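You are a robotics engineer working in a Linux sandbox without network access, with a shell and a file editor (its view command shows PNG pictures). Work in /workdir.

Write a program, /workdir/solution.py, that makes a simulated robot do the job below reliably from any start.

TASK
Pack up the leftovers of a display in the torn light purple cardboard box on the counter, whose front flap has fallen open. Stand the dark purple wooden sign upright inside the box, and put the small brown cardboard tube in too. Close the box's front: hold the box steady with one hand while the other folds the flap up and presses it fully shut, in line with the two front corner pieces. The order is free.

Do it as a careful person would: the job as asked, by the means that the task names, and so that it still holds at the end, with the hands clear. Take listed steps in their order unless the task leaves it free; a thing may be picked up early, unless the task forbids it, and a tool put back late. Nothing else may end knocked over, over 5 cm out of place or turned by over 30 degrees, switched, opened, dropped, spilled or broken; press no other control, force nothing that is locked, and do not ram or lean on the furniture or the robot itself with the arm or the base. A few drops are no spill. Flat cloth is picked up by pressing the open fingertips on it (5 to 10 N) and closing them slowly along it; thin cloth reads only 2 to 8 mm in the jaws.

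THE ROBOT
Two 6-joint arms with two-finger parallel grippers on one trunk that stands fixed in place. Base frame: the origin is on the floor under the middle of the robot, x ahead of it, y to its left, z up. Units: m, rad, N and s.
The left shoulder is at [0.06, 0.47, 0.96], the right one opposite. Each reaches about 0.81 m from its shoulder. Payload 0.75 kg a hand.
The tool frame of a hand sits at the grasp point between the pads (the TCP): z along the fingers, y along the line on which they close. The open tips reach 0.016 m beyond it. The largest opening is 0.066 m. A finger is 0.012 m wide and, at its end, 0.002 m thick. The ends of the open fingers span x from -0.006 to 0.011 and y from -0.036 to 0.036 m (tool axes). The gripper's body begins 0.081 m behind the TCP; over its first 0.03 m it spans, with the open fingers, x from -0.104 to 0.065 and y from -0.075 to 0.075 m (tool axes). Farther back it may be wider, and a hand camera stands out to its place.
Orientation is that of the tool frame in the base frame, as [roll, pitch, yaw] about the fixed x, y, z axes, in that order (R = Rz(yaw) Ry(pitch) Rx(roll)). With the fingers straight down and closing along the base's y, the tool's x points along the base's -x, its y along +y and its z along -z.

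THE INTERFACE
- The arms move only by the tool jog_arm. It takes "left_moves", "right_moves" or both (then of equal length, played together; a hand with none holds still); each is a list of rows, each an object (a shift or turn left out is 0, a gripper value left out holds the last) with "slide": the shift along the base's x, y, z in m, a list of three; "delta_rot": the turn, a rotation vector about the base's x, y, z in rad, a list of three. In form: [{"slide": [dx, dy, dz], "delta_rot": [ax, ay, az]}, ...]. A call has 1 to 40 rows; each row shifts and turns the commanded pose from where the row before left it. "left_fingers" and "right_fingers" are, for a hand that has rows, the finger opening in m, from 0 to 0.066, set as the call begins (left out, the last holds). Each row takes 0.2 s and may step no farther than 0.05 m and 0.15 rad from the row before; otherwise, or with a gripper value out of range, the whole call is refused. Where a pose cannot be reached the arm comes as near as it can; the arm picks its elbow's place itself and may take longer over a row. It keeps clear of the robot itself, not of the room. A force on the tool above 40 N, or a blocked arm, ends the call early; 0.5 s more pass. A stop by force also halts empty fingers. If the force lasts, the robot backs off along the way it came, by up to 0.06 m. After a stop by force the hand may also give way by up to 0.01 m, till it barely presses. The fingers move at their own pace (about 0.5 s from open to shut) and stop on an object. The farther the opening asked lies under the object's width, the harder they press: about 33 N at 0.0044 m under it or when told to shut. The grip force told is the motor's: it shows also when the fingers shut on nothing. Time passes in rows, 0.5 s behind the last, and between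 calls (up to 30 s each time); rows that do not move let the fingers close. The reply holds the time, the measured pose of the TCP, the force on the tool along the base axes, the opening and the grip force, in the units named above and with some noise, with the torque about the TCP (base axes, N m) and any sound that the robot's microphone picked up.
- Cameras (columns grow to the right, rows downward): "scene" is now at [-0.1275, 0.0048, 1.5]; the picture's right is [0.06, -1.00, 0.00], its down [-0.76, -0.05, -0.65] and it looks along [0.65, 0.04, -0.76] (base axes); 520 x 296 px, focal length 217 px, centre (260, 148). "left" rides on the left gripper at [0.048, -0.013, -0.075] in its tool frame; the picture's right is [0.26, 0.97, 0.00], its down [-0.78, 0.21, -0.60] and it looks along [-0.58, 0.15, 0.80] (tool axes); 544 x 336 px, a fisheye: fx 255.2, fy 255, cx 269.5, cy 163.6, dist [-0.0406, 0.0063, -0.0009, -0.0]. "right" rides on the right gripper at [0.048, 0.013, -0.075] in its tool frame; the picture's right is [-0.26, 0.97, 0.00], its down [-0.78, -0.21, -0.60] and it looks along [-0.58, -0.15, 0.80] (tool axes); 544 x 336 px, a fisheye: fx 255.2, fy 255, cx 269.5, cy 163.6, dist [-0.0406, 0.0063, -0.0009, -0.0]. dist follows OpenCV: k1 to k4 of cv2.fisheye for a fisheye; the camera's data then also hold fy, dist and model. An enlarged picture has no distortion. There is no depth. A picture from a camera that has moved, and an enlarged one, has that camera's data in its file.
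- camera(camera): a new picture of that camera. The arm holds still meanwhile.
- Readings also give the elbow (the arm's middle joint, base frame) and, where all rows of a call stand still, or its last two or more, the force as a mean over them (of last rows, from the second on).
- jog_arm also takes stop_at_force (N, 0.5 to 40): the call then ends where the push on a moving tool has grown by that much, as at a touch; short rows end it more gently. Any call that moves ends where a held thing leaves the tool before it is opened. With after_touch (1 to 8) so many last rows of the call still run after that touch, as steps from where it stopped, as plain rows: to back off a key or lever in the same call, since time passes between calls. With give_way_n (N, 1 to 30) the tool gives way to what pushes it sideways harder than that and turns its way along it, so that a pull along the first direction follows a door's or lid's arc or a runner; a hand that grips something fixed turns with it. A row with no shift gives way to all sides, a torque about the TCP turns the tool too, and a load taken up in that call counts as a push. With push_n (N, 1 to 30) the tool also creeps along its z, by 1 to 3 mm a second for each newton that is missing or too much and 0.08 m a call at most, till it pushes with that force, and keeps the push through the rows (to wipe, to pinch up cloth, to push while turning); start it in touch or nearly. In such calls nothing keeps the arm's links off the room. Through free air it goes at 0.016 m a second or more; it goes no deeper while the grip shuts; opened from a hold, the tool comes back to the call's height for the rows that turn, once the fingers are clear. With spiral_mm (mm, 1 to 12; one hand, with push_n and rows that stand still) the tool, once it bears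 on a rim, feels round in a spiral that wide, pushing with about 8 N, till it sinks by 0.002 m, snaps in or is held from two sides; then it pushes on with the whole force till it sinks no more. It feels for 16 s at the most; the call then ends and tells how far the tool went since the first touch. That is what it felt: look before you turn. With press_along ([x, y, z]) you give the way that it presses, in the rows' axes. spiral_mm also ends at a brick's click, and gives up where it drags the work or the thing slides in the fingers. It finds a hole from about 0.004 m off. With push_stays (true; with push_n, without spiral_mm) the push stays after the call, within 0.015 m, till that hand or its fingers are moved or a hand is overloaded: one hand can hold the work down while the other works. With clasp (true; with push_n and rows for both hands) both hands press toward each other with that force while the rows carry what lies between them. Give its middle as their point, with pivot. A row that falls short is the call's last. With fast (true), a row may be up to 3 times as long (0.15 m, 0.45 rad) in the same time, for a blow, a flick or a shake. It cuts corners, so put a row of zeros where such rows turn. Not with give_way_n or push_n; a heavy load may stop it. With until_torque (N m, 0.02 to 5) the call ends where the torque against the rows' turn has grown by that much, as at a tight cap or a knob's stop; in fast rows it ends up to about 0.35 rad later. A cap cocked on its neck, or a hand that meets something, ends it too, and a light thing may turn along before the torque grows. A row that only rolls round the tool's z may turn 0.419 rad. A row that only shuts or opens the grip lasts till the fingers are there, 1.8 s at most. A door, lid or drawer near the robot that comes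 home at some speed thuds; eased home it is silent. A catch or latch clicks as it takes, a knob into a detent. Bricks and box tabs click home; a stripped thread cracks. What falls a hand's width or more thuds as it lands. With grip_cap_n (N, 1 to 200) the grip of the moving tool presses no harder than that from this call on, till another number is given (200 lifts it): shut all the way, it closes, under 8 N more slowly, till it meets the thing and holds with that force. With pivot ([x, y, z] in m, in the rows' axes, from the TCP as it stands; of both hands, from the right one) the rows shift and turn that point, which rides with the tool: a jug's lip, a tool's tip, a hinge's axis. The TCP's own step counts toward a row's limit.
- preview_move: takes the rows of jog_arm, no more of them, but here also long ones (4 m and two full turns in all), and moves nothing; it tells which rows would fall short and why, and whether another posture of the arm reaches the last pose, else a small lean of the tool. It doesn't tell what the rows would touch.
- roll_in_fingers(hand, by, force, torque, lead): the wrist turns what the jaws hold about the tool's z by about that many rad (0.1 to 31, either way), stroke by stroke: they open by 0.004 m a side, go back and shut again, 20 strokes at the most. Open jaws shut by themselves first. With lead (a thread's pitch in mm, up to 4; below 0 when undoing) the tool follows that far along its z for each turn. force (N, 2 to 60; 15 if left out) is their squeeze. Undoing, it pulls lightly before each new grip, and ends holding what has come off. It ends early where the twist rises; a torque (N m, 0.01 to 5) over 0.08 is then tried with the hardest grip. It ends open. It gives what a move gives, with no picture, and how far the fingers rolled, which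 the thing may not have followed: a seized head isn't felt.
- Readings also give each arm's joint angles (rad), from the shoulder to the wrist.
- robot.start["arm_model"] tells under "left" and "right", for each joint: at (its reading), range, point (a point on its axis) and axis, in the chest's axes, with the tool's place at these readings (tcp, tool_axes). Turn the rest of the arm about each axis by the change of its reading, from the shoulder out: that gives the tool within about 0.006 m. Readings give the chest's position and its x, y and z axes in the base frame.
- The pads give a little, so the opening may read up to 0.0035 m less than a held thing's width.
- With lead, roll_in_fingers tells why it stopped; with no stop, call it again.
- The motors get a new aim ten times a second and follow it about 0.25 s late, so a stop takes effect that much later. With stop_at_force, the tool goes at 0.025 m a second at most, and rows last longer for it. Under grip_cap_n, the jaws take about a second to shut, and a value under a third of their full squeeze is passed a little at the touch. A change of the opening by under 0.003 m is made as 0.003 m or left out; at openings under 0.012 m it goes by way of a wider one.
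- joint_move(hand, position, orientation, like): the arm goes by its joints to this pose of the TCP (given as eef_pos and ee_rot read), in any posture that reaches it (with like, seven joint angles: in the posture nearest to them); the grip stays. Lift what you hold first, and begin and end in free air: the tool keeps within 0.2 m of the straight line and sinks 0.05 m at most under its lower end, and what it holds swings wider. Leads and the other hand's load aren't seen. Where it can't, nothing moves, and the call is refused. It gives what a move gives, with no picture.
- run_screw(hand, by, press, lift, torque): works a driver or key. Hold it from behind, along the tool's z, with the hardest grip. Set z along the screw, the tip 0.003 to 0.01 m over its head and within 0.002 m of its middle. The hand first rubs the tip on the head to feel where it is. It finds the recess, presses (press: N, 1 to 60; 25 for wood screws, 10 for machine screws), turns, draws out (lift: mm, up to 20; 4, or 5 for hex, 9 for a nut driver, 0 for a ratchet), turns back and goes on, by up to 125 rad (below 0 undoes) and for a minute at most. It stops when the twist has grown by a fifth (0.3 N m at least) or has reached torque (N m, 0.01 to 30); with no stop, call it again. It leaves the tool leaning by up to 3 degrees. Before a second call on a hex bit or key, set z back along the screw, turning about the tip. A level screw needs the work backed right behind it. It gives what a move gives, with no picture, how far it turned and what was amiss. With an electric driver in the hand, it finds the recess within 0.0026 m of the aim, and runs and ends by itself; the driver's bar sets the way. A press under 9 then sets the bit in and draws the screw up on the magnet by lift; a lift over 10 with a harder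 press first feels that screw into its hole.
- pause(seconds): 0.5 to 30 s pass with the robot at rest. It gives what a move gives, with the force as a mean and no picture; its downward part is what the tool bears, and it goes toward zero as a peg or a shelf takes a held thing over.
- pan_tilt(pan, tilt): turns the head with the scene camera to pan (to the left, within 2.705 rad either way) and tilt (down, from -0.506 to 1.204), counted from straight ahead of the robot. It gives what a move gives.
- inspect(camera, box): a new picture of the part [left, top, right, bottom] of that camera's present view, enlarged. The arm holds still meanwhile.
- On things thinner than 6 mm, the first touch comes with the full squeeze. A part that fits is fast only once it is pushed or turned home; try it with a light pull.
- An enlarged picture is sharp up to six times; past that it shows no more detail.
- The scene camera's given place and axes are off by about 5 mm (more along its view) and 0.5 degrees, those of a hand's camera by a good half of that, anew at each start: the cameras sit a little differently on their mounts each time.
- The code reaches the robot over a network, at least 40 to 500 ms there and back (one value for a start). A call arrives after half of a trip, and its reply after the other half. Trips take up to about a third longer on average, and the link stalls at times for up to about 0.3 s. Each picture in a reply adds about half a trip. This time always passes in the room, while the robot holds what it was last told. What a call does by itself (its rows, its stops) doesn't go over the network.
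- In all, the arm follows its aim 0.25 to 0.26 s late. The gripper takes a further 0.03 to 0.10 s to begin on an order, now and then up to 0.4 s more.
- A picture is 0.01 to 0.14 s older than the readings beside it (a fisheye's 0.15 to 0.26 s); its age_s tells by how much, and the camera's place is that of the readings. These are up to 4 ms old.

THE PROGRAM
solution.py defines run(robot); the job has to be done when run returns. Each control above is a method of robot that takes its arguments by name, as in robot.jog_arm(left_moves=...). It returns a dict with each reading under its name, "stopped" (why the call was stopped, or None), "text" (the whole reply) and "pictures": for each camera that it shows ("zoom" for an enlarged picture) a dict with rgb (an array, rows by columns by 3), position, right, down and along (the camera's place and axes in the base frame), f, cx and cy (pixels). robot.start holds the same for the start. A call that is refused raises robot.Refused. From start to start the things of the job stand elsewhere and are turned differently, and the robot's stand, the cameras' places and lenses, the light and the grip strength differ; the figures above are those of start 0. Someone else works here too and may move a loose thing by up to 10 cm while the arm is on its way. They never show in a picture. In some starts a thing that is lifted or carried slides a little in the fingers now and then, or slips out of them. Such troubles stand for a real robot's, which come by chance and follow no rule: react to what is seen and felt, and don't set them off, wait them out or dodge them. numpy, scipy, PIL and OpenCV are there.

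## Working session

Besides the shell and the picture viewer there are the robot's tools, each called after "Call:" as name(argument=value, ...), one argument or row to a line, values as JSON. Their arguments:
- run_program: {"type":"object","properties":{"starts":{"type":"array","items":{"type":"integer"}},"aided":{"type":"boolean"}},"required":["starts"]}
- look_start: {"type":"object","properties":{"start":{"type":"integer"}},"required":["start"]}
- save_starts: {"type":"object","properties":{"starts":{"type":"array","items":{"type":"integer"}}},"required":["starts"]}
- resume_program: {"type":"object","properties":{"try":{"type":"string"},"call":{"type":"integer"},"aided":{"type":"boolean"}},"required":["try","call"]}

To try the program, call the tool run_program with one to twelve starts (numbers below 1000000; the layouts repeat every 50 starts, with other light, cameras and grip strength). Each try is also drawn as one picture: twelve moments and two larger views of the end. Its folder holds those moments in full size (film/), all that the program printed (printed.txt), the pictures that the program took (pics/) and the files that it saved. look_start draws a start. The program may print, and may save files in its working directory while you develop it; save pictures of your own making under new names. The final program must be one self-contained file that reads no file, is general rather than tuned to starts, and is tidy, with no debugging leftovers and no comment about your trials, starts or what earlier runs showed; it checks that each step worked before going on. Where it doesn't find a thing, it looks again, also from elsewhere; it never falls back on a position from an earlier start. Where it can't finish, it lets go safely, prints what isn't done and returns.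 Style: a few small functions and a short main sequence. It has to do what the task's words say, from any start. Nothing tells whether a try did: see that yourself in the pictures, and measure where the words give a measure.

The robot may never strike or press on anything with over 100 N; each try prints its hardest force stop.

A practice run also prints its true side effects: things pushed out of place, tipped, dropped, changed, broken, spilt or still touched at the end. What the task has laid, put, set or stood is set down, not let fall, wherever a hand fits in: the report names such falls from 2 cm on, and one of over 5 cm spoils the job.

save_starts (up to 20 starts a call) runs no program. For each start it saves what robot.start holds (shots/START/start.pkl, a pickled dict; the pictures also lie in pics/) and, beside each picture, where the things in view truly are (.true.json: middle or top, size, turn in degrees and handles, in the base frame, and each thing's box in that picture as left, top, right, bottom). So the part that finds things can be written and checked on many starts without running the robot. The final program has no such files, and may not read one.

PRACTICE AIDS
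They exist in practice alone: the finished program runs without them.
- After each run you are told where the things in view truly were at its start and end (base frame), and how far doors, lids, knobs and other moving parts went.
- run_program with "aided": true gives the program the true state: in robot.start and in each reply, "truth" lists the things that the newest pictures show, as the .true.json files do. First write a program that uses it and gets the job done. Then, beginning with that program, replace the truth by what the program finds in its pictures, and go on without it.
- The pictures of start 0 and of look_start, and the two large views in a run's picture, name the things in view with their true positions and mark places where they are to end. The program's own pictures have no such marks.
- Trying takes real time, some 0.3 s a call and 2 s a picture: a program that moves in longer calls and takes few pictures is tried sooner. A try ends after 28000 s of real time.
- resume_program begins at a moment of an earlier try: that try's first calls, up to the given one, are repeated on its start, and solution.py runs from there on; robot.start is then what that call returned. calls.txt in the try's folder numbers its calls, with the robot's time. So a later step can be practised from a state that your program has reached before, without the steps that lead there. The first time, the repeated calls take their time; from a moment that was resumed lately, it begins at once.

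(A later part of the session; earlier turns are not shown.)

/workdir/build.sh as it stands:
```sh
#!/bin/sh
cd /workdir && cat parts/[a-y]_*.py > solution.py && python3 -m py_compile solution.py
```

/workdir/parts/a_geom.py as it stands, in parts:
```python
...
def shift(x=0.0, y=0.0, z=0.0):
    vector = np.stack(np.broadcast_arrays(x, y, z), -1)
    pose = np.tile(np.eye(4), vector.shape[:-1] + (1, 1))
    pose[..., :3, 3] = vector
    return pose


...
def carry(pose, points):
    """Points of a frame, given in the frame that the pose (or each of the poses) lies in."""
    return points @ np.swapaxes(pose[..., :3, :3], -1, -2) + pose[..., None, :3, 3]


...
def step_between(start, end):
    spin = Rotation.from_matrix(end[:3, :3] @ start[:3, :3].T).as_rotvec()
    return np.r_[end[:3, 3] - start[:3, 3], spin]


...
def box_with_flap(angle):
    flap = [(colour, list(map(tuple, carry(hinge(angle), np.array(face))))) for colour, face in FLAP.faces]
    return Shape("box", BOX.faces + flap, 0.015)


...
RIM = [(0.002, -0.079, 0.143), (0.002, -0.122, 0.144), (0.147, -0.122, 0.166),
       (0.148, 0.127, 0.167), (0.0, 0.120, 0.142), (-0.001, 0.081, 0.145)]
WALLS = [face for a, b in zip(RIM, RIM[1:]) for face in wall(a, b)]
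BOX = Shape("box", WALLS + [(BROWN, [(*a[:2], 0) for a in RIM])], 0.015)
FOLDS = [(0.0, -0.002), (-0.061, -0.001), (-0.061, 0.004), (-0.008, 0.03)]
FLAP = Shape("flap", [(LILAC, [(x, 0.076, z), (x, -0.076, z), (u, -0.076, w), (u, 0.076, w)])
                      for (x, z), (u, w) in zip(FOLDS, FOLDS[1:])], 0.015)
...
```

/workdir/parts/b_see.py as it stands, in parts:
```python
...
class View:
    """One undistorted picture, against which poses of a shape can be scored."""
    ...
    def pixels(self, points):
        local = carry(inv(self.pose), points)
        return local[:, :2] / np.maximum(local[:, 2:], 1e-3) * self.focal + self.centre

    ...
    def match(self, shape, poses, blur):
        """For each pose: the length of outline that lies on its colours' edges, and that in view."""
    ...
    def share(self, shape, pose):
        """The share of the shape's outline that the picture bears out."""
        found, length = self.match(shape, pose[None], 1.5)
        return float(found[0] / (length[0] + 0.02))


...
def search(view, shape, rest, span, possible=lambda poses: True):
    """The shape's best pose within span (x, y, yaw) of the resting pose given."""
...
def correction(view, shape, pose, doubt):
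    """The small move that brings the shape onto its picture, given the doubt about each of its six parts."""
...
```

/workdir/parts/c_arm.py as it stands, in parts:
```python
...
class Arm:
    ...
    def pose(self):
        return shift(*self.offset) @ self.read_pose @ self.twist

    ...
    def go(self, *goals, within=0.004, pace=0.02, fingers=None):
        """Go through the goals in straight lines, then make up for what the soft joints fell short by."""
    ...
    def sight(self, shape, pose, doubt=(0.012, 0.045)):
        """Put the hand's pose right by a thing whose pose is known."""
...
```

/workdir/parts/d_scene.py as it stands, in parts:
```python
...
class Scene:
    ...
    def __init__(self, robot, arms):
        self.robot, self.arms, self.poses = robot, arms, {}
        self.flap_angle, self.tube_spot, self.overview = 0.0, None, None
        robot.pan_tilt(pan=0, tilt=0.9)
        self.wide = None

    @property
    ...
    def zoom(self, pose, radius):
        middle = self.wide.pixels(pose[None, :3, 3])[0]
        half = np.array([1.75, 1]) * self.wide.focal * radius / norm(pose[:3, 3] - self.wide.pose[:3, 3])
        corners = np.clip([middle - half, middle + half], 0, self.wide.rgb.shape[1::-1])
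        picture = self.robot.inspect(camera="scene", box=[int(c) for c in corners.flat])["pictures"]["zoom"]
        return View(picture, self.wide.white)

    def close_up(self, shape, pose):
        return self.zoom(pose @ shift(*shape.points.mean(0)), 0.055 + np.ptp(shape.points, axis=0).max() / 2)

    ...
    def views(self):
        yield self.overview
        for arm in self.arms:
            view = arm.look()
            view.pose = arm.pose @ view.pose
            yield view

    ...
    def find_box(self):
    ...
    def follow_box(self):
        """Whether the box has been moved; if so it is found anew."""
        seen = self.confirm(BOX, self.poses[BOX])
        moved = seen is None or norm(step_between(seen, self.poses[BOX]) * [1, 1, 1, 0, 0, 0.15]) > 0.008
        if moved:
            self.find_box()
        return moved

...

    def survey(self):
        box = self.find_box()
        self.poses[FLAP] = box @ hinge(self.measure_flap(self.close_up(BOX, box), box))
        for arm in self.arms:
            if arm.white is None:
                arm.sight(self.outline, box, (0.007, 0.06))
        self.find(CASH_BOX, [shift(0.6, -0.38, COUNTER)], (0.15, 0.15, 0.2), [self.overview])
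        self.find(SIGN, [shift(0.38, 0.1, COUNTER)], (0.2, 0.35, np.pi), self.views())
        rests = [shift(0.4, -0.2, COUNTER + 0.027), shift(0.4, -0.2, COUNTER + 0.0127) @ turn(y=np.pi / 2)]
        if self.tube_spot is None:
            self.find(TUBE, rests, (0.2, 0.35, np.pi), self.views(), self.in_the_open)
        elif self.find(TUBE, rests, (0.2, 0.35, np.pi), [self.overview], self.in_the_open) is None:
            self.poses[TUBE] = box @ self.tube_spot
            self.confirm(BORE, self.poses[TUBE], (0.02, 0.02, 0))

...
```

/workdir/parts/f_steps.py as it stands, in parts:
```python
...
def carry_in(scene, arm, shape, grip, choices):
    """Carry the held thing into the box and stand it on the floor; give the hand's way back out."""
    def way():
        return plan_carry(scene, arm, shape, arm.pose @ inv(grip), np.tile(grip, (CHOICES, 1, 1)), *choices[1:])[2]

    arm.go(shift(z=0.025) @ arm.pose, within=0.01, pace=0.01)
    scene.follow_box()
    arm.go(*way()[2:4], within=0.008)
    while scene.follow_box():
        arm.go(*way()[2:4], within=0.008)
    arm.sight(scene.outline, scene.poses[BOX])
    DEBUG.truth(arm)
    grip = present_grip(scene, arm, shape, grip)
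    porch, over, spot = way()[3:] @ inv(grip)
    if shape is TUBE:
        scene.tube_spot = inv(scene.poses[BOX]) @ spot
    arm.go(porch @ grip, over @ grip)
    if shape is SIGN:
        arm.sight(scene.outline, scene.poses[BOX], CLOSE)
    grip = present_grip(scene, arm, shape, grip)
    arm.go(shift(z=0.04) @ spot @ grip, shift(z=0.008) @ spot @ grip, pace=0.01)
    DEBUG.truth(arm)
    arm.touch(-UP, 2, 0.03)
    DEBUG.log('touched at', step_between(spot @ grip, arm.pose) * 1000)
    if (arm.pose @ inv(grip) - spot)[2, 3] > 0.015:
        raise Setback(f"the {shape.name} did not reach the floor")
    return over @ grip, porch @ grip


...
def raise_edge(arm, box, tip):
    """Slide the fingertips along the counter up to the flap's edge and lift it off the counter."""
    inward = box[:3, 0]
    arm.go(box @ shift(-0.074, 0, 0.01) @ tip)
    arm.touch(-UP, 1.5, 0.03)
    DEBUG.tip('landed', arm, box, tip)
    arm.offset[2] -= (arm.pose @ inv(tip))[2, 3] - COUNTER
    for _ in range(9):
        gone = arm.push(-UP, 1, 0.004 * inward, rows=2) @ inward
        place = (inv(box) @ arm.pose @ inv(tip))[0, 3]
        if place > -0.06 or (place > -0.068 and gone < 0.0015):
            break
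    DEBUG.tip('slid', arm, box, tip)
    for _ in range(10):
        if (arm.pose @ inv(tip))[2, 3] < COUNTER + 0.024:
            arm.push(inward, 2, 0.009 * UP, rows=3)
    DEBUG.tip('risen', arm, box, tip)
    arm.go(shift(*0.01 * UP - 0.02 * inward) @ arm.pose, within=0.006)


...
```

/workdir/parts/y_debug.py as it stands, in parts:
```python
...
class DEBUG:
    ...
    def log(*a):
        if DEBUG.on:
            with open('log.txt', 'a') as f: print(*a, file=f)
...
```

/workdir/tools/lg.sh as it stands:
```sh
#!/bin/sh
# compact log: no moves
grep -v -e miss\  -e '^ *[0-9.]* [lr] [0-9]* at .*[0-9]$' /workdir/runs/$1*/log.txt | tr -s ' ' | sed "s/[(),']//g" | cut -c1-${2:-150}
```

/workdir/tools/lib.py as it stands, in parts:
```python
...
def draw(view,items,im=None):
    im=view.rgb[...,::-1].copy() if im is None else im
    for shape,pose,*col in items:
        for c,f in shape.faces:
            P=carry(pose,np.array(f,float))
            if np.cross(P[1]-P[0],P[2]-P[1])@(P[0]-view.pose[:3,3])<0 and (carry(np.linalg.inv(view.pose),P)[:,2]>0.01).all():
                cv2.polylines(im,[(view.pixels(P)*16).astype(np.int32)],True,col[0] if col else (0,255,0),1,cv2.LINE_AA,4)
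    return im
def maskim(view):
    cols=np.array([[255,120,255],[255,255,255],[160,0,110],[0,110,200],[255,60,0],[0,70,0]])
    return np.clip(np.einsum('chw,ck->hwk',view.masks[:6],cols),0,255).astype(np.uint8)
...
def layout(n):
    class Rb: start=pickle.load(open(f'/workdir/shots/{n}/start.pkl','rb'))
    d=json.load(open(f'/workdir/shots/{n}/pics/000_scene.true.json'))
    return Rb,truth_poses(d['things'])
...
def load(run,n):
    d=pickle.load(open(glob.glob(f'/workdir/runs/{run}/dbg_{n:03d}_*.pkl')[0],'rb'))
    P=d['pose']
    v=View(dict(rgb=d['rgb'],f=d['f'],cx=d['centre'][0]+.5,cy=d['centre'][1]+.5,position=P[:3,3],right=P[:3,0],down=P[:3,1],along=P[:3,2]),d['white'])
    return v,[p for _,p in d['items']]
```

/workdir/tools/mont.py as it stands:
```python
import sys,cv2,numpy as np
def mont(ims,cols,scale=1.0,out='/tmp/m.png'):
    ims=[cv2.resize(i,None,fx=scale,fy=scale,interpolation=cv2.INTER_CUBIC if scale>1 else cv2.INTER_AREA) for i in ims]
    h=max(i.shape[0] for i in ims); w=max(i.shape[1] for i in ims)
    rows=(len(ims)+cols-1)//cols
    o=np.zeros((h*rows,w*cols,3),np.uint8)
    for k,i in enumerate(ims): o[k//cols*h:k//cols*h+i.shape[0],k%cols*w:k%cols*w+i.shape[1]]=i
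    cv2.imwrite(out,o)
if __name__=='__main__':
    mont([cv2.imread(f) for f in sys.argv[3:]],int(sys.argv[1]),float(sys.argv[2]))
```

```bash
cd /workdir && tools/lg.sh 016 110 | grep -v -e cash -e 'guess box' -e 'guess sign' | sed 's/PIC //; s/confirm //' | head -90
```

```text
1 [box 0.36 1.46] [366.5 -76.1 860. ] -10
2 flap [flap 0.24 0.43] 0
mount [-4.5 -1.6 1.1]
3 sight_left [box 0.69 1.29] [ 18.1 -11. -4.4 -1.6 1. 0.7]
mount [-1.7 1.6 1.2]
4 sight_right [box 0.58 1.89] [13.1 -6.5 -1.4 2. 2.8 -1.3]
6 [sign 0.65 0.56] [265.5 202.3 860. ] 177
guess tube [ 302.7 -303.1 887. ] 0.84
7 [tube 0.95 0.14] [ 302.3 -302.5 887. ] -159
 TRUTH {sign: [0.253 0.204 0.93] 178.0 0  box: [0.423 -0.078 0.864] -102.0  core: [0.293 -0.289 0.887] -118.0 
STEP the tube is not in the box
PLAN tube left 107.36 [-6 3 4 17] [-48 -45 -2] [117 -49] 51
PLAN tube right 0.45 [27 14 15 23] [48 40 46] [111 -41] 35
8 sight_right [tube 0.89 0.16] [-0.3 -2.2 9.7 3.5 -1. 0.5]
9 sight_right [tube 0.84 0.16] [-0.1 -1.8 -1.9 0.5 0.3 0.1]
 TRUTH {core: [0.292 -0.29 0.887] -117.0 0}
10 [box 0.36 1.46] [366.4 -76.6 860. ] -10
PLAN tube right 0.4 [50 13 13 24] [63 45 45] [110 -47] 35
11 [box 0.43 1.06] [366.7 -76.1 860. ] -10
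12 sight_right [box 0.37 0.92] [ 6.5 -6.9 -8.5 3. 4.6 -3. ]
 TRUTH {core: [0.289 -0.061 0.953] 81.0 7}
PLAN tube right 0.52 [90 13 13 24] [23 69 42] [110 -47] 35
 TRUTH {core: [0.448 -0.135 0.898] 83.0 2}
touched at [ 1.2 2.2 -0.5 2.9 -4.8 0.8]
13 [box 0.37 1.45] [366.8 -76.8 860. ] -10
14 flap [flap 0.26 0.43] 0
16 [sign 0.65 0.56] [265.6 202.3 860. ] 177
guess tube [ 338.4 -151.9 887. ] 0.2
guess tube [ 344.9 -157. 872.7] 0.24
17 [tube 1.07 0.06] [ 464. -146.2 891. ] 39
 TRUTH { box: [0.424 -0.078 0.864] -101.0  core: [0.45 -0.133 0.892] 84.0 1}
STEP the sign does not stand in the box
PLAN sign left 0.38 [99 21 27 12] [72 41 41] [89 31] 47
PLAN sign right 68471.72 [ 99 -10 -4 13] [-130 -116 76] [63 5] 57
18 sight_left [sign 0.39 0.8] [-4.8 12.4 -1.5 0.5 1.7 -1. ]
19 sight_left [sign 0.35 0.75] [-0.4 0.5 -2.4 0.1 0.2 0. ]
 TRUTH {sign: [0.253 0.201 0.93] 178.0 1}
20 [box 0.37 1.46] [366.8 -76.8 860. ] -10
PLAN sign left 0.37 [99 21 23 9] [97 37 37] [92 40] 47
21 [box 0.56 0.87] [365.2 -83.5 860. ] -10
22 sight_left [box 0.42 1.04] [11.6 -7.9 -0.6 -1.5 0.3 0.2]
 TRUTH {sign: [0.282 -0.07 0.99] 160.0 3}
23 held [sign 0.73 0.27] [-1.3 1.9 1.8 -0.3 -6.1 -0.7]
PLAN sign left 0.29 [99 16 23 11] [72 49 49] [91 36] 53
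24 sight_left [box 0.76 0.56] [-4.5 -0.4 1.8 -1.4 -0.7 -1. ]
25 held [sign 0.74 0.24] [ 4.1 -1.7 -2.6 0.8 1.7 0.8]
 TRUTH {sign: [0.447 -0.048 0.941] 165.0 3}
touched at [ 1.7 -0.2 3.3 -3.6 -5.5 2.5]
26 [box 0.39 1.46] [368.6 -76.2 860. ] -9
27 flap [flap 0.26 0.43] 0
29 [sign 0.57 0.45] [470.6 -56.4 860. ] 165
guess tube [ 340.3 -152.7 887. ] 0.22
guess tube [ 347.4 -156.9 872.7] 0.27
30 [tube 0.99 0.06] [ 465.8 -145.9 891. ] 40
 TRUTH {sign: [0.451 -0.049 0.934] 165.0 1 core: [0.451 -0.133 0.892] 84.0 1}
STEP the flap is not shut
fold plan left 0.44 [56.6 62.1 3.7 9.1 2.4]
fold plan right 0.07 [59.8 15.1 2.4 17.4 6.7]
31 sight_right [box 0.52 1.28] [-1.1 3.9 -4.5 0.7 -0.8 -0.2]
32 [box 0.39 1.44] [368.4 -76.4 860. ] -9
33 sight_left [box 0.39 1.63] [ 2.5 -1.4 1.5 1.9 2.8 1.4]
TIP landed [-73.4 -4.3 -0.8] {sign: [0.452 -0.048 0.935] 166.0 1  box: [0.426 -0.076 0.864] -101.0  core: [0.4
TIP slid [-57.4 -5.9 -0. ] {sign: [0.455 -0.049 0.935] 165.0 1  box: [0.429 -0.077 0.864] -102.0  core: [0.455
TIP risen [-47.2 -2.9 25.5] {sign: [0.458 -0.05 0.934] 164.0 1  box: [0.431 -0.078 0.864] -102.0  core: [0.457
TIP down [-79.8 0.3 13.3] {sign: [0.452 -0.046 0.937] 165.0 1  box: [0.426 -0.073 0.866] -101.0  core: [0.452 
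34 flap [flap 0.73 0.09] 45
 215.6 l 5 at [ 349.1 -101.3 53.3] F [-7.9 19.3 2.0] w 0.0 26.3 heard: thud
TIP touched [-6.8 -1.2 41.7] {core: [0.453 -0.129 0.892] 84.0 1 flap: 88.0}
TIP pressed [-5.6 -1.4 41.3] {sign: [0.454 -0.047 0.937] 165.0 1  box: [0.427 -0.073 0.866] -102.0  core: [0.4
35 [box 0.39 1.47] [372.3 -71.9 860. ] -10
36 flap [flap 0.53 0.38] 84
38 [sign 0.52 0.46] [473.9 -52.7 860. ] 164
guess tube [ 511.2 -546.2 887. ] 0.21
guess tube [ 489.2 -541.8 872.7] 0.28
39 [tube 0.25 0.11] [ 489.2 -539.5 872.7] 179
40 [tube 1.0 0.06] [ 468.7 -142.2 891. ] 39
 TRUTH {sign: [0.455 -0.045 0.934] 165.0 1  box: [0.428 -0.074 0.864] -102.0  core: [0.454 -0.129 0.892] 83.0 
```

```bash
cd /workdir && python3 - <<'EOF'
exec(open('/workdir/tools/lib.py').read())
rows=[]
for n,sh in ((1,BOX),(21,BOX),(36,FLAP)):
    v,(p,)=load('016_start0',n)
    rows.append(np.vstack([draw(v,[(sh,p)])[:,80:440],maskim(v)[:,80:440]]))
cv2.imwrite('/tmp/m.png',np.hstack(rows))
v,(p,)=load('016_start0',1)
print(v.white)
for P in ((0,-.1,.08),(0,.1,.08),(-.035,0,.018),(.148,0,.1),(.07,0,0),(-.03,.16,0),(-.1,.0,0)):
    u,w=v.pixels(carry(p,np.array([P])))[0].astype(int);c=v.rgb[w-2:w+3,u-2:u+3].mean((0,1));r,g,b=np.log(c/v.white+.04);print(P,c,np.array([g,r+b-2*g,r-b,b-g,r-g]).round(2))
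EOF
```

```text
[220.6267 226.     220.0448]
(0, -0.1, 0.08) [152.4  147.8  175.64] [-0.37  0.24 -0.14  0.19  0.05]
(0, 0.1, 0.08) [153.32 148.68 177.8 ] [-0.36  0.25 -0.14  0.19  0.05]
(-0.035, 0, 0.018) [197.76 199.76 241.56] [-0.08  0.22 -0.19  0.21  0.01]
(0.148, 0, 0.1) [94.56 74.8  56.  ] [-0.99  0.    0.46 -0.23  0.23]
(0.07, 0, 0) [106.8   88.32  71.52] [-0.84  0.03  0.36 -0.17  0.2 ]
(-0.03, 0.16, 0) [220.24 227.   222.16] [ 0.04 -0.   -0.01  0.   -0.01]
(-0.1, 0.0, 0) [nan nan nan] [nan nan nan nan nan]<stdin>:10: RuntimeWarning: Mean of empty slice.
numpy/_core/_methods.py:136: RuntimeWarning: invalid value encountered in divide
  ret = um.true_divide(
```

View /tmp/m.png

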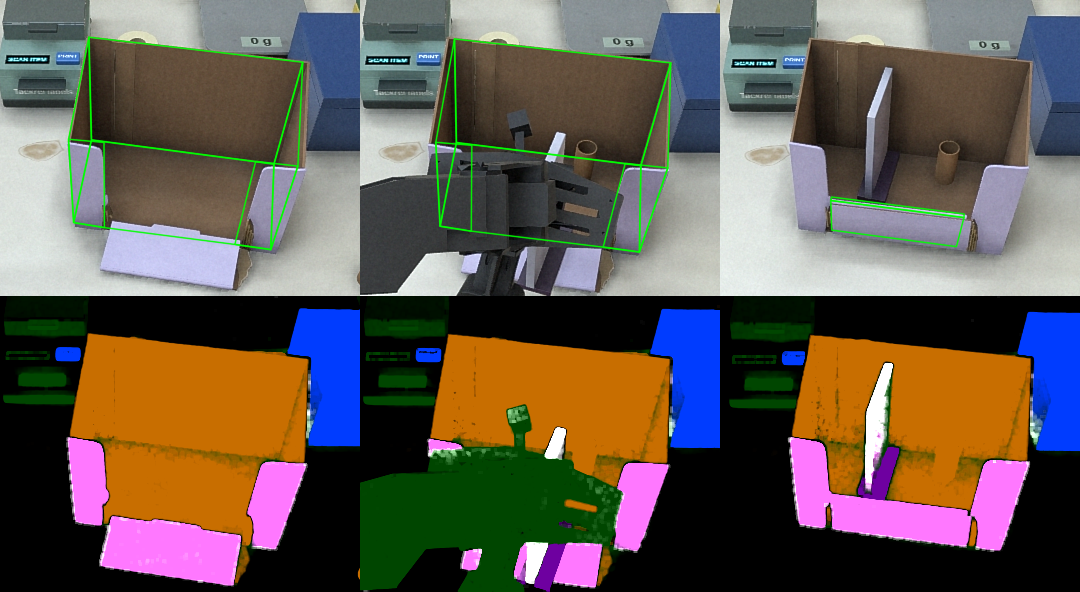

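```bash
cd /workdir && python3 - <<'EOF'
exec(open('/workdir/tools/lib.py').read())
np.set_printoptions(precision=1,suppress=True)
cases=[(load('016_start0',1)[0],0),(load('012_start9',1)[0],9)]
for r in glob.glob('runs/00[67]_*/data.pkl'):
    d=pickle.load(open(r,'rb'));n=int(r.split('start')[1].split('/')[0])
    pic=lambda k:(d[k]['pictures']['zoom'] if 'pictures' in d[k] else d[k])
    cases.append((View(pic('box'),View(pic('over')).white),n))
for v,n in cases:
    T=layout(n)[1]['box']
    box=search(v,BOX,T,(.03,.03,.2));o=f'{n} {step_between(T,box)[[0,1,5]]*[1e3,1e3,57]} {v.share(BOX,box):.2f}'
    P=v.pose.copy()
    for sh in (BOX,box_with_flap(0)):
        v.pose=inv(box)@P
        C=correction(v,sh,np.eye(4),np.array([.012,.008,.012,0,0,.02]))
        off=-C[2,3]/P[2,2]*P[:3,2]
        v.pose=shift(*off)@P
        b=search(v,BOX,box,(.03,.03,.2));o+=f' | {C[2,3]*1e3:5.1f} {step_between(T,b)[[0,1,5]]*[1e3,1e3,57]} {v.share(BOX,b):.2f}'
    print(o)
EOF
```

```text
0 [19.3 -7.3 -0.4] 0.37 |  11.8 [12.7 -8.5 -0.3] 0.59 |  10.0 [13.2 -8.7 -0.3] 0.58
9 [9.9 6.6 0. ] 0.45 |   7.0 [7.4 8.9 0.2] 0.58 |   5.2 [7.9 8.6 0.2] 0.57
25 [-1.1 -4.9  0.5] 0.46 |   6.5 [-3.5 -3.1  0.3] 0.60 |   4.9 [-3.1 -3.1  0.3] 0.59
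4 [20.2 12.4  0.2] 0.21 |  14.4 [18.3 12.2  0. ] 0.36 |  13.0 [18.1 11.8  0.2] 0.36
38 [ 4.3  1.9 -0.9] 0.58 |  -0.1 [ 4.4  1.9 -0.9] 0.58 |  -1.4 [ 4.9  2.  -1.1] 0.57
7 [-0.4 -6.1 -0.3] 0.46 |   6.6 [-2.7 -3.4 -0.4] 0.59 |   5.0 [-2.3 -3.6 -0.5] 0.58
13 [-0.4 -4.3  0.7] 0.49 |  -4.6 [ 0.8 -5.6  0.5] 0.57 |  -6.0 [ 1.2 -5.9  0.4] 0.56
```

```bash
cd /workdir && python3 - <<'EOF'
s=open('parts/d_scene.py').read()
s=s.replace('''        self.flap_angle, self.tube_spot, self.overview = 0.0, None, None
        robot.pan_tilt(pan=0, tilt=0.9)
        self.wide = None
''','''        self.flap_angle, self.tube_spot, self.depth_error = 0.0, None, 0.0
        self.wide = self.overview = None
        robot.pan_tilt(pan=0, tilt=0.9)
''')
s=s.replace('''        return View(picture, self.wide.white)
''','''        view = View(picture, self.wide.white)
        view.pose = shift(*self.depth_error * self.wide.pose[:3, 2]) @ view.pose
        return view
''')
s=s.replace('''    def survey(self):
        box = self.find_box()
''','''    def calibrate(self):
        """Put the head camera's depth and the hands' poses right by the box, which stands on the counter."""
        box = self.find_box()
        view = self.close_up(BOX, box)
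        view.pose = inv(box) @ view.pose
        height = correction(view, self.outline, np.eye(4), np.array([0.012, 0.008, 0.012, 0, 0, 0.02]))[2, 3]
        self.depth_error -= height / self.wide.pose[2, 2]
        box = self.find_box()
        for arm in self.arms:
            arm.sight(self.outline, box, (0.008, 0.06))

    def survey(self):
        if not all(arm.offset.any() for arm in self.arms):
            self.calibrate()
        box = self.find_box()
''')
s=s.replace('''        for arm in self.arms:
            if arm.white is None:
                arm.sight(self.outline, box, (0.007, 0.06))
''','')
open('parts/d_scene.py','w').write(s)
s=open('parts/a_geom.py').read()
s=s.replace("for a in RIM])], 0.015)","for a in RIM])], 0.015, 0.17)")
open('parts/a_geom.py','w').write(s)
s=open('parts/f_steps.py').read()
s=s.replace('''    arm.go(*way()[2:4], within=0.008)
    while scene.follow_box():
        arm.go(*way()[2:4], within=0.008)
''','''    for _ in range(3):
        arm.go(*way()[2:4], within=0.008)
        if not scene.follow_box():
            break
''').replace("if place > -0.06 or (place > -0.068 and gone < 0.0015)","if place > -0.064 or (place > -0.069 and gone < 0.0015)")
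open('parts/f_steps.py','w').write(s)
EOF
./build.sh; cat > tools/sum.py <<'EOF'
import sys,glob,re
for a in sys.argv[1:]:
  for f in sorted(glob.glob(f'/workdir/runs/{a}*/log.txt')):
    L=open(f).read().split('\n');o={}
    def add(k,v): o.setdefault(k,[]).append(v)
    ev=[]
    for l in L:
        m=re.match(r"PIC \d+ (\w+) \[\('([\w ]+)', ([-\d.]+), ([-\d.]+)\)\] ?(.*)",l)
        if m:
            k=m[1].split('_')[0][:4]+'.'+m[2][:4]
            if m[1]=='flap': add('flap',m[5])
            elif not(k=='conf.tube' and float(m[3])<.5) and k!='conf.cash': add(k,float(m[3]))
        if l.startswith('SETBACK'): ev.append(l[8:110])
        if 'heard' in l: ev.append(l.split()[0]+l.split('heard:')[1][:12])
        if l.startswith('touched at'): add('dz',re.findall(r'-?[\d.]+',l)[2])
        if l.startswith('TIP landed'): add('dz',re.findall(r'-?[\d.]+',l)[2])
        if l.startswith('TIP pressed'): add('px',re.findall(r'-?[\d.]+',l)[0])
    print(f.split('/')[3],' '.join(f"{k}={min(v) if '.' in k else ','.join(v)}" for k,v in o.items()),ev)
EOF
```

```text
(no output)
```

Call:
run_program(
  starts=[4,17,18,25,28,38],
  aided=true,
)

```text
start 4: the program ran to its end; ended at 447 s after 284 calls; force stops 0; side effects: coin was pushed out of place; picture: runs/017_start4/film.png
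truly, at the start (base frame, m): desk sign middle [0.284, 0.018, 0.93], turned -15.0 degrees; torn display box top [0.431, -0.1, 0.864], turned -90.0 degrees; spent label core middle [0.404, -0.262, 0.887], turned -120.0 degrees; torn display box middle [0.429, -0.1, 0.945], turned -90.0 degrees; torn box flap middle [0.325, -0.108, 0.869], turned to 0.3 degrees (shut 88.0, open 0.0); price checker switch middle [0.506, 0.387, 0.899], turned to 12.0 degrees (shut -12.0, open 12.0); void key middle [0.506, 0.31, 0.898], slid to -0.0 (shut 0.0, open 0.003); mint swirl lid middle [0.55, 0.515, 0.883], turned -90.0 degrees; mint lip balm tester middle [0.55, 0.515, 0.866], turned -90.0 degrees; lemon swirl lid middle [0.55, 0.59, 0.883], turned -90.0 degrees; clear key middle [0.506, 0.25, 0.898], slid to -0.0 (shut 0.0, open 0.003); lemon lip balm tester middle [0.55, 0.59, 0.866], turned -90.0 degrees; mint lip balm middle [0.55, 0.705, 0.877], turned -85.0 degrees
truly, at the end (base frame, m): desk sign middle [0.314, 0.013, 0.933], turned -22.0 degrees; torn display box top [0.25, -0.065, 0.863], turned -121.0 degrees; spent label core middle [0.252, -0.137, 0.89], turned 68.0 degrees; torn display box middle [0.249, -0.065, 0.944], turned -121.0 degrees; torn box flap middle [0.155, -0.017, 0.871], turned to 3.3 degrees (shut 88.0, open 0.0); coin middle [0.319, -0.184, 0.861], turned -103.0 degrees; price checker switch middle [0.506, 0.387, 0.899], turned to 12.0 degrees (shut -12.0, open 12.0); void key middle [0.506, 0.31, 0.898], slid to -0.0 (shut 0.0, open 0.003); clear key middle [0.506, 0.25, 0.898], slid to -0.0 (shut 0.0, open 0.003); cash box lid middle [0.587, -0.43, 0.95], turned to -0.0 degrees (shut 0.0, open 105.0); mint swirl lid middle [0.55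, 0.515, 0.883], turned -90.0 degrees; cash box middle [0.59, -0.43, 0.897], turned -90.0 degrees; mint lip balm tester middle [0.55, 0.515, 0.866], turned -90.0 degrees
truly, parts that move: torn box flap turns from 88 (shut) to 0 (open) degrees: 0.3 at the start, 0 to 3.4 on the way, 3.3 at the end; price checker switch turns from -12 (shut) to 12 (open) degrees: 12 at the start, 12 to 12 on the way, 12 at the end; void key slides from 0 (shut) to 3 (open) mm: -0 at the start, -0 to -0 on the way, -0 at the end; clear key slides from 0 (shut) to 3 (open) mm: -0 at the start, -0 to -0 on the way, -0 at the end; cash box lid turns from 0 (shut) to 105 (open) degrees: -0 at the start, -0 to -0 on the way, -0 at the end; cash box key turns from 0 (shut) to 90 (open) degrees: 0 at the start, 0 to 0 on the way, 0 at the end; top supply chest drawer slides from 0 (shut) to 615 (open) mm: 0 at the start, 0 to 0 on the way, 0 at the end; second supply chest drawer slides from 0 (shut) to 615 (open) mm: 0 at the start, 0 to 0 on the way, 0 at the end
Setback: the right hand did not get there
Setback: the left hand met nothing
Setback: the left hand met nothing
Setback: the left hand met nothing
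Setback: the left hand met nothing
Not done: the flap is not shut

start 17: the program ran to its end; ended at 496 s after 300 calls; force stops 0; side effects: none; picture: runs/017_start17/film.png
truly, at the start (base frame, m): desk sign middle [0.319, 0.046, 0.93], turned -130.0 degrees; torn display box top [0.481, -0.1, 0.864], turned -90.0 degrees; spent label core middle [0.315, -0.414, 0.887], turned 73.0 degrees; torn display box middle [0.479, -0.1, 0.945], turned -90.0 degrees; torn box flap middle [0.375, -0.108, 0.869], turned to 0.3 degrees (shut 88.0, open 0.0); price checker switch middle [0.556, 0.387, 0.899], turned to 12.0 degrees (shut -12.0, open 12.0); void key middle [0.556, 0.31, 0.898], slid to -0.0 (shut 0.0, open 0.003); mint swirl lid middle [0.6, 0.515, 0.883], turned -90.0 degrees; lemon swirl lid middle [0.6, 0.59, 0.883], turned -90.0 degrees; clear key middle [0.556, 0.25, 0.898], slid to -0.0 (shut 0.0, open 0.003); lemon lip balm tester middle [0.6, 0.59, 0.866], turned -90.0 degrees
truly, at the end (base frame, m): desk sign middle [0.517, -0.077, 0.934], turned -123.0 degrees; torn display box top [0.495, -0.101, 0.864], turned -93.0 degrees; spent label core middle [0.53, -0.162, 0.892], turned 105.0 degrees; torn display box middle [0.494, -0.1, 0.945], turned -93.0 degrees; torn box flap middle [0.425, -0.104, 0.894], turned to 88.0 degrees (shut 88.0, open 0.0); price checker switch middle [0.556, 0.387, 0.899], turned to 12.0 degrees (shut -12.0, open 12.0); void key middle [0.556, 0.31, 0.898], slid to -0.0 (shut 0.0, open 0.003); clear key middle [0.556, 0.25, 0.898], slid to -0.0 (shut 0.0, open 0.003); cash box lid middle [0.637, -0.43, 0.95], turned to -0.0 degrees (shut 0.0, open 105.0); mint swirl lid middle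 [0.6, 0.515, 0.883], turned -90.0 degrees
truly, parts that move: torn box flap turns from 88 (shut) to 0 (open) degrees: 0.3 at the start, 0.1 to 88 on the way, 88 at the end; price checker switch turns from -12 (shut) to 12 (open) degrees: 12 at the start, 12 to 12 on the way, 12 at the end; void key slides from 0 (shut) to 3 (open) mm: -0 at the start, -0 to -0 on the way, -0 at the end; clear key slides from 0 (shut) to 3 (open) mm: -0 at the start, -0 to -0 on the way, -0 at the end; cash box key turns from 0 (shut) to 90 (open) degrees: 0 at the start, 0 to 0 on the way, 0 at the end; cash box lid turns from 0 (shut) to 105 (open) degrees: -0 at the start, -0 to -0 on the way, -0 at the end; top supply chest drawer slides from 0 (shut) to 615 (open) mm: 0 at the start, 0 to 0 on the way, 0 at the end; second supply chest drawer slides from 0 (shut) to 615 (open) mm: 0 at the start, 0 to 0 on the way, 0 at the end
Setback: the box is not where it was
Setback: the box is not where it was

start 18: the program ran to its end; ended at 252 s after 175 calls; force stops 0; side effects: none; picture: runs/017_start18/film.png
truly, at the start (base frame, m): desk sign middle [0.399, 0.31, 0.93], turned -67.0 degrees; torn display box top [0.481, 0.0, 0.864], turned -90.0 degrees; spent label core middle [0.514, -0.222, 0.887], turned -117.0 degrees; torn display box middle [0.479, 0.0, 0.945], turned -90.0 degrees; torn box flap middle [0.375, -0.008, 0.869], turned to 0.3 degrees (shut 88.0, open 0.0); price checker switch middle [0.556, 0.488, 0.899], turned to 12.0 degrees (shut -12.0, open 12.0); void key middle [0.556, 0.41, 0.898], slid to -0.0 (shut 0.0, open 0.003); clear key middle [0.556, 0.35, 0.898], slid to -0.0 (shut 0.0, open 0.003); cash box lid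 middle [0.637, -0.33, 0.95], turned to -0.0 degrees (shut 0.0, open 105.0); mint swirl lid middle [0.6, 0.615, 0.883], turned -90.0 degrees; mint lip balm tester middle [0.6, 0.615, 0.866], turned -90.0 degrees
truly, at the end (base frame, m): desk sign middle [0.485, 0.026, 0.934], turned -79.0 degrees; torn display box top [0.49, 0.001, 0.864], turned -92.0 degrees; spent label core middle [0.527, -0.041, 0.892], turned -131.0 degrees; torn display box middle [0.488, 0.001, 0.945], turned -92.0 degrees; torn box flap middle [0.42, -0.003, 0.893], turned to 88.0 degrees (shut 88.0, open 0.0); clear key middle [0.556, 0.35, 0.898], slid to -0.0 (shut 0.0, open 0.003); void key middle [0.556, 0.41, 0.898], slid to -0.0 (shut 0.0, open 0.003); price checker switch middle [0.556, 0.488, 0.899], turned to 12.0 degrees (shut -12.0, open 12.0); cash box lid middle [0.637, -0.33, 0.95], turned to -0.0 degrees (shut 0.0, open 105.0)
truly, parts that move: torn box flap turns from 88 (shut) to 0 (open) degrees: 0.3 at the start, 0.2 to 88 on the way, 88 at the end; price checker switch turns from -12 (shut) to 12 (open) degrees: 12 at the start, 12 to 12 on the way, 12 at the end; void key slides from 0 (shut) to 3 (open) mm: -0 at the start, -0 to -0 on the way, -0 at the end; clear key slides from 0 (shut) to 3 (open) mm: -0 at the start, -0 to -0 on the way, -0 at the end; cash box lid turns from 0 (shut) to 105 (open) degrees: -0 at the start, -0 to -0 on the way, -0 at the end; cash box key turns from 0 (shut) to 90 (open) degrees: 0 at the start, 0 to 0 on the way, 0 at the end; top supply chest drawer slides from 0 (shut) to 615 (open) mm: 0 at the start, 0 to 0 on the way, 0 at the end; print key slides from 0 (shut) to 3 (open) mm: -0 at the start, -0 to -0 on the way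, -0 at the end

start 25: the program ran to its end; ended at 268 s after 174 calls; force stops 0; side effects: none; picture: runs/017_start25/film.png
truly, at the start (base frame, m): desk sign middle [0.34, 0.27, 0.93], turned -56.0 degrees; torn display box top [0.431, 0.0, 0.864], turned -90.0 degrees; spent label core middle [0.335, -0.326, 0.887], turned -38.0 degrees; torn display box middle [0.429, 0.0, 0.945], turned -90.0 degrees; torn box flap middle [0.325, -0.008, 0.869], turned to 0.3 degrees (shut 88.0, open 0.0); price checker switch middle [0.506, 0.488, 0.899], turned to 12.0 degrees (shut -12.0, open 12.0); void key middle [0.506, 0.41, 0.898], slid to -0.0 (shut 0.0, open 0.003); clear key middle [0.506, 0.35, 0.898], slid to -0.0 (shut 0.0, open 0.003); cash box lid middle [0.587, -0.33, 0.95], turned to -0.0 degrees (shut 0.0, open 105.0); mint swirl lid middle [0.55, 0.615, 0.883], turned -90.0 degrees; mint lip balm tester middle [0.55, 0.615, 0.866], turned -90.0 degrees; cash box middle [0.59, -0.33, 0.897], turned -90.0 degrees; lemon swirl lid middle [0.55, 0.69, 0.883], turned -90.0 degrees
truly, at the end (base frame, m): desk sign middle [0.431, 0.019, 0.934], turned -89.0 degrees; torn display box top [0.435, 0.001, 0.864], turned -91.0 degrees; spent label core middle [0.47, -0.045, 0.892], turned -8.0 degrees; torn display box middle [0.433, 0.001, 0.945], turned -91.0 degrees; torn box flap middle [0.365, -0.005, 0.893], turned to 88.0 degrees (shut 88.0, open 0.0); clear key middle [0.506, 0.35, 0.898], slid to -0.0 (shut 0.0, open 0.003); void key middle [0.506, 0.41, 0.898], slid to -0.0 (shut 0.0, open 0.003); price checker switch middle [0.506, 0.488, 0.899], turned to 12.0 degrees (shut -12.0, open 12.0); cash box lid middle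 [0.587, -0.33, 0.95], turned to -0.0 degrees (shut 0.0, open 105.0); cash box middle [0.59, -0.33, 0.897], turned -90.0 degrees
truly, parts that move: torn box flap turns from 88 (shut) to 0 (open) degrees: 0.3 at the start, 0.1 to 88 on the way, 88 at the end; price checker switch turns from -12 (shut) to 12 (open) degrees: 12 at the start, 12 to 12 on the way, 12 at the end; void key slides from 0 (shut) to 3 (open) mm: -0 at the start, -0 to -0 on the way, -0 at the end; clear key slides from 0 (shut) to 3 (open) mm: -0 at the start, -0 to -0 on the way, -0 at the end; cash box lid turns from 0 (shut) to 105 (open) degrees: -0 at the start, -0 to -0 on the way, -0 at the end; cash box key turns from 0 (shut) to 90 (open) degrees: 0 at the start, 0 to 0 on the way, 0 at the end; top supply chest drawer slides from 0 (shut) to 615 (open) mm: 0 at the start, 0 to 0 on the way, 0 at the end; second supply chest drawer slides from 0 (shut) to 615 (open) mm: 0 at the start, 0 to 0 on the way, 0 at the end

start 28: the program ran to its end; ended at 352 s after 231 calls; force stops 0; side effects: none; picture: runs/017_start28/film.png
truly, at the start (base frame, m): desk sign middle [0.379, 0.072, 0.93], turned -33.0 degrees; torn display box top [0.439, -0.152, 0.864], turned -93.0 degrees; spent label core middle [0.281, -0.396, 0.887], turned 130.0 degrees; torn display box middle [0.437, -0.152, 0.945], turned -93.0 degrees; torn box flap middle [0.332, -0.154, 0.869], turned to 0.5 degrees (shut 88.0, open 0.0); price checker switch middle [0.506, 0.388, 0.899], turned to 12.0 degrees (shut -12.0, open 12.0); void key middle [0.506, 0.31, 0.898], slid to -0.0 (shut 0.0, open 0.003); mint swirl lid middle [0.55, 0.515, 0.883], turned -90.0 degrees; mint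 lip balm tester middle [0.55, 0.515, 0.866], turned -90.0 degrees; cash box key middle [0.522, -0.43, 0.946], turned to 0.0 degrees (shut 0.0, open 90.0); lemon swirl lid middle [0.55, 0.59, 0.883], turned -90.0 degrees; clear key middle [0.506, 0.25, 0.898], slid to -0.0 (shut 0.0, open 0.003); cash box lid middle [0.587, -0.43, 0.95], turned to -0.0 degrees (shut 0.0, open 105.0); mint lip balm middle [0.55, 0.705, 0.877], turned -85.0 degrees
truly, at the end (base frame, m): desk sign middle [0.46, -0.129, 0.934], turned -42.0 degrees; torn display box top [0.448, -0.153, 0.864], turned -99.0 degrees; spent label core middle [0.474, -0.217, 0.892], turned 161.0 degrees; torn display box middle [0.446, -0.153, 0.945], turned -99.0 degrees; torn box flap middle [0.378, -0.149, 0.893], turned to 88.0 degrees (shut 88.0, open 0.0); cash box key middle [0.522, -0.43, 0.946], turned to 0.0 degrees (shut 0.0, open 90.0); price checker switch middle [0.506, 0.388, 0.899], turned to 12.0 degrees (shut -12.0, open 12.0); void key middle [0.506, 0.31, 0.898], slid to -0.0 (shut 0.0, open 0.003); clear key middle [0.506, 0.25, 0.898], slid to -0.0 (shut 0.0, open 0.003); cash box lid middle [0.587, -0.43, 0.95], turned to -0.0 degrees (shut 0.0, open 105.0); mint swirl lid middle [0.55, 0.515, 0.883], turned -90.0 degrees; mint lip balm tester middle [0.55, 0.515, 0.866], turned -90.0 degrees; cash box middle [0.59, -0.43, 0.897], turned -90.0 degrees; lemon swirl lid middle [0.55, 0.59, 0.883], turned -90.0 degrees
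truly, parts that move: torn box flap turns from 88 (shut) to 0 (open) degrees: 0.5 at the start, 0.2 to 88 on the way, 88 at the end; price checker switch turns from -12 (shut) to 12 (open) degrees: 12 at the start, 12 to 12 on the way, 12 at the end; void key slides from 0 (shut) to 3 (open) mm: -0 at the start, -0 to -0 on the way, -0 at the end; cash box key turns from 0 (shut) to 90 (open) degrees: 0 at the start, 0 to 0 on the way, 0 at the end; clear key slides from 0 (shut) to 3 (open) mm: -0 at the start, -0 to -0 on the way, -0 at the end; cash box lid turns from 0 (shut) to 105 (open) degrees: -0 at the start, -0 to -0 on the way, -0 at the end; top supply chest drawer slides from 0 (shut) to 615 (open) mm: 0 at the start, 0 to 0 on the way, 0 at the end; second supply chest drawer slides from 0 (shut) to 615 (open) mm: 0 at the start, 0 to 0 on the way, 0 at the end
Setback: the left hand met nothing

start 38: the program ran to its end; ended at 310 s after 178 calls; force stops 0; side effects: none; picture: runs/017_start38/film.png
truly, at the start (base frame, m): desk sign middle [0.47, 0.122, 0.93], turned -179.0 degrees; torn display box top [0.481, -0.05, 0.864], turned -90.0 degrees; spent label core middle [0.507, -0.244, 0.887], turned -143.0 degrees; torn display box middle [0.479, -0.05, 0.945], turned -90.0 degrees; torn box flap middle [0.375, -0.058, 0.869], turned to 0.3 degrees (shut 88.0, open 0.0); cash box key middle [0.572, -0.38, 0.946], turned to 0.0 degrees (shut 0.0, open 90.0); price checker switch middle [0.556, 0.438, 0.899], turned to 12.0 degrees (shut -12.0, open 12.0); void key middle [0.556, 0.36, 0.898], slid to -0.0 (shut 0.0, open 0.003); clear key middle [0.556, 0.3, 0.898], slid to -0.0 (shut 0.0, open 0.003); cash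 box lid middle [0.637, -0.38, 0.95], turned to -0.0 degrees (shut 0.0, open 105.0); mint swirl lid middle [0.6, 0.565, 0.883], turned -90.0 degrees; lemon swirl lid middle [0.6, 0.64, 0.883], turned -90.0 degrees; cash box middle [0.64, -0.38, 0.897], turned -90.0 degrees
truly, at the end (base frame, m): desk sign middle [0.5, -0.041, 0.934], turned 131.0 degrees; torn display box top [0.486, -0.051, 0.864], turned -91.0 degrees; spent label core middle [0.52, -0.114, 0.892], turned 165.0 degrees; torn display box middle [0.484, -0.051, 0.945], turned -91.0 degrees; torn box flap middle [0.416, -0.056, 0.893], turned to 88.0 degrees (shut 88.0, open 0.0); void key middle [0.556, 0.36, 0.898], slid to -0.0 (shut 0.0, open 0.003); price checker switch middle [0.556, 0.438, 0.899], turned to 12.0 degrees (shut -12.0, open 12.0); cash box lid middle [0.637, -0.38, 0.95], turned to -0.0 degrees (shut 0.0, open 105.0)
truly, parts that move: torn box flap turns from 88 (shut) to 0 (open) degrees: 0.3 at the start, 0.1 to 88 on the way, 88 at the end; cash box key turns from 0 (shut) to 90 (open) degrees: 0 at the start, 0 to 0 on the way, 0 at the end; price checker switch turns from -12 (shut) to 12 (open) degrees: 12 at the start, 12 to 12 on the way, 12 at the end; void key slides from 0 (shut) to 3 (open) mm: -0 at the start, -0 to -0 on the way, -0 at the end; clear key slides from 0 (shut) to 3 (open) mm: -0 at the start, -0 to -0 on the way, -0 at the end; cash box lid turns from 0 (shut) to 105 (open) degrees: -0 at the start, -0 to -0 on the way, -0 at the end; top supply chest drawer slides from 0 (shut) to 615 (open) mm: 0 at the start, 0 to 0 on the way, 0 at the end; second supply chest drawer slides from 0 (shut) to 615 (open) mm: 0 at the start, 0 to 0 on the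 way, 0 at the end
```

```bash
cd /workdir && python3 tools/sum.py 017
```

```text
017_start17 conf.box=0.42 sigh.box=0.24 flap=3,3,3,3,3,46,10,45,89 conf.sign=0.58 conf.tube=0.9 sigh.tube=0.94 dz=3.4,8.8,-1.2,-1.3 sigh.sign=0.36 held.sign=0.43 px=4.,-2.3 ['the box is not where it was', 'the box is not where it was', '462.7 thud']
017_start18 conf.box=0.39 sigh.box=0.44 flap=3,3,2,45,88 conf.sign=0.41 conf.tube=0.86 sigh.tube=0.92 dz=0.,-3.4,-1.7 sigh.sign=0.58 held.sign=0.5 px=-1.2 ['223.2 thud']
017_start25 conf.box=0.47 sigh.box=0.4 flap=3,3,3,45,88 conf.sign=0.48 conf.tube=0.92 sigh.tube=0.92 dz=-0.4,-0.3,-0.1 sigh.sign=0.43 held.sign=0.47 px=-0.1 ['234.6 thud']
017_start28 conf.box=0.5 sigh.box=0.38 flap=4,4,4,29,4,45,88 conf.sign=0.61 conf.tube=0.94 sigh.tube=0.93 dz=2.7,0.2,1.4,2.2 sigh.sign=0.5 held.sign=0.62 px=-1.1 ['the left hand met nothing', '322.6 thud']
017_start38 conf.box=0.5 sigh.box=0.4 flap=3,3,3,48,88 conf.sign=0.61 conf.tube=0.86 sigh.tube=0.93 dz=4.1,-1.2,-1.9 sigh.sign=0.53 held.sign=0.7 px=-0.7 ['273.5 thud']
017_start4 conf.box=0.3 sigh.box=0.3 flap=3,3,3,5,6,8,8 conf.sign=0.57 conf.tube=0.83 sigh.tube=0.92 dz=3.4 sigh.sign=0.7 held.sign=0.42 ['the right hand did not get there', 'the left hand met nothing', 'the left hand met nothing', 'the left hand met nothing', 'the left hand met nothing']
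```

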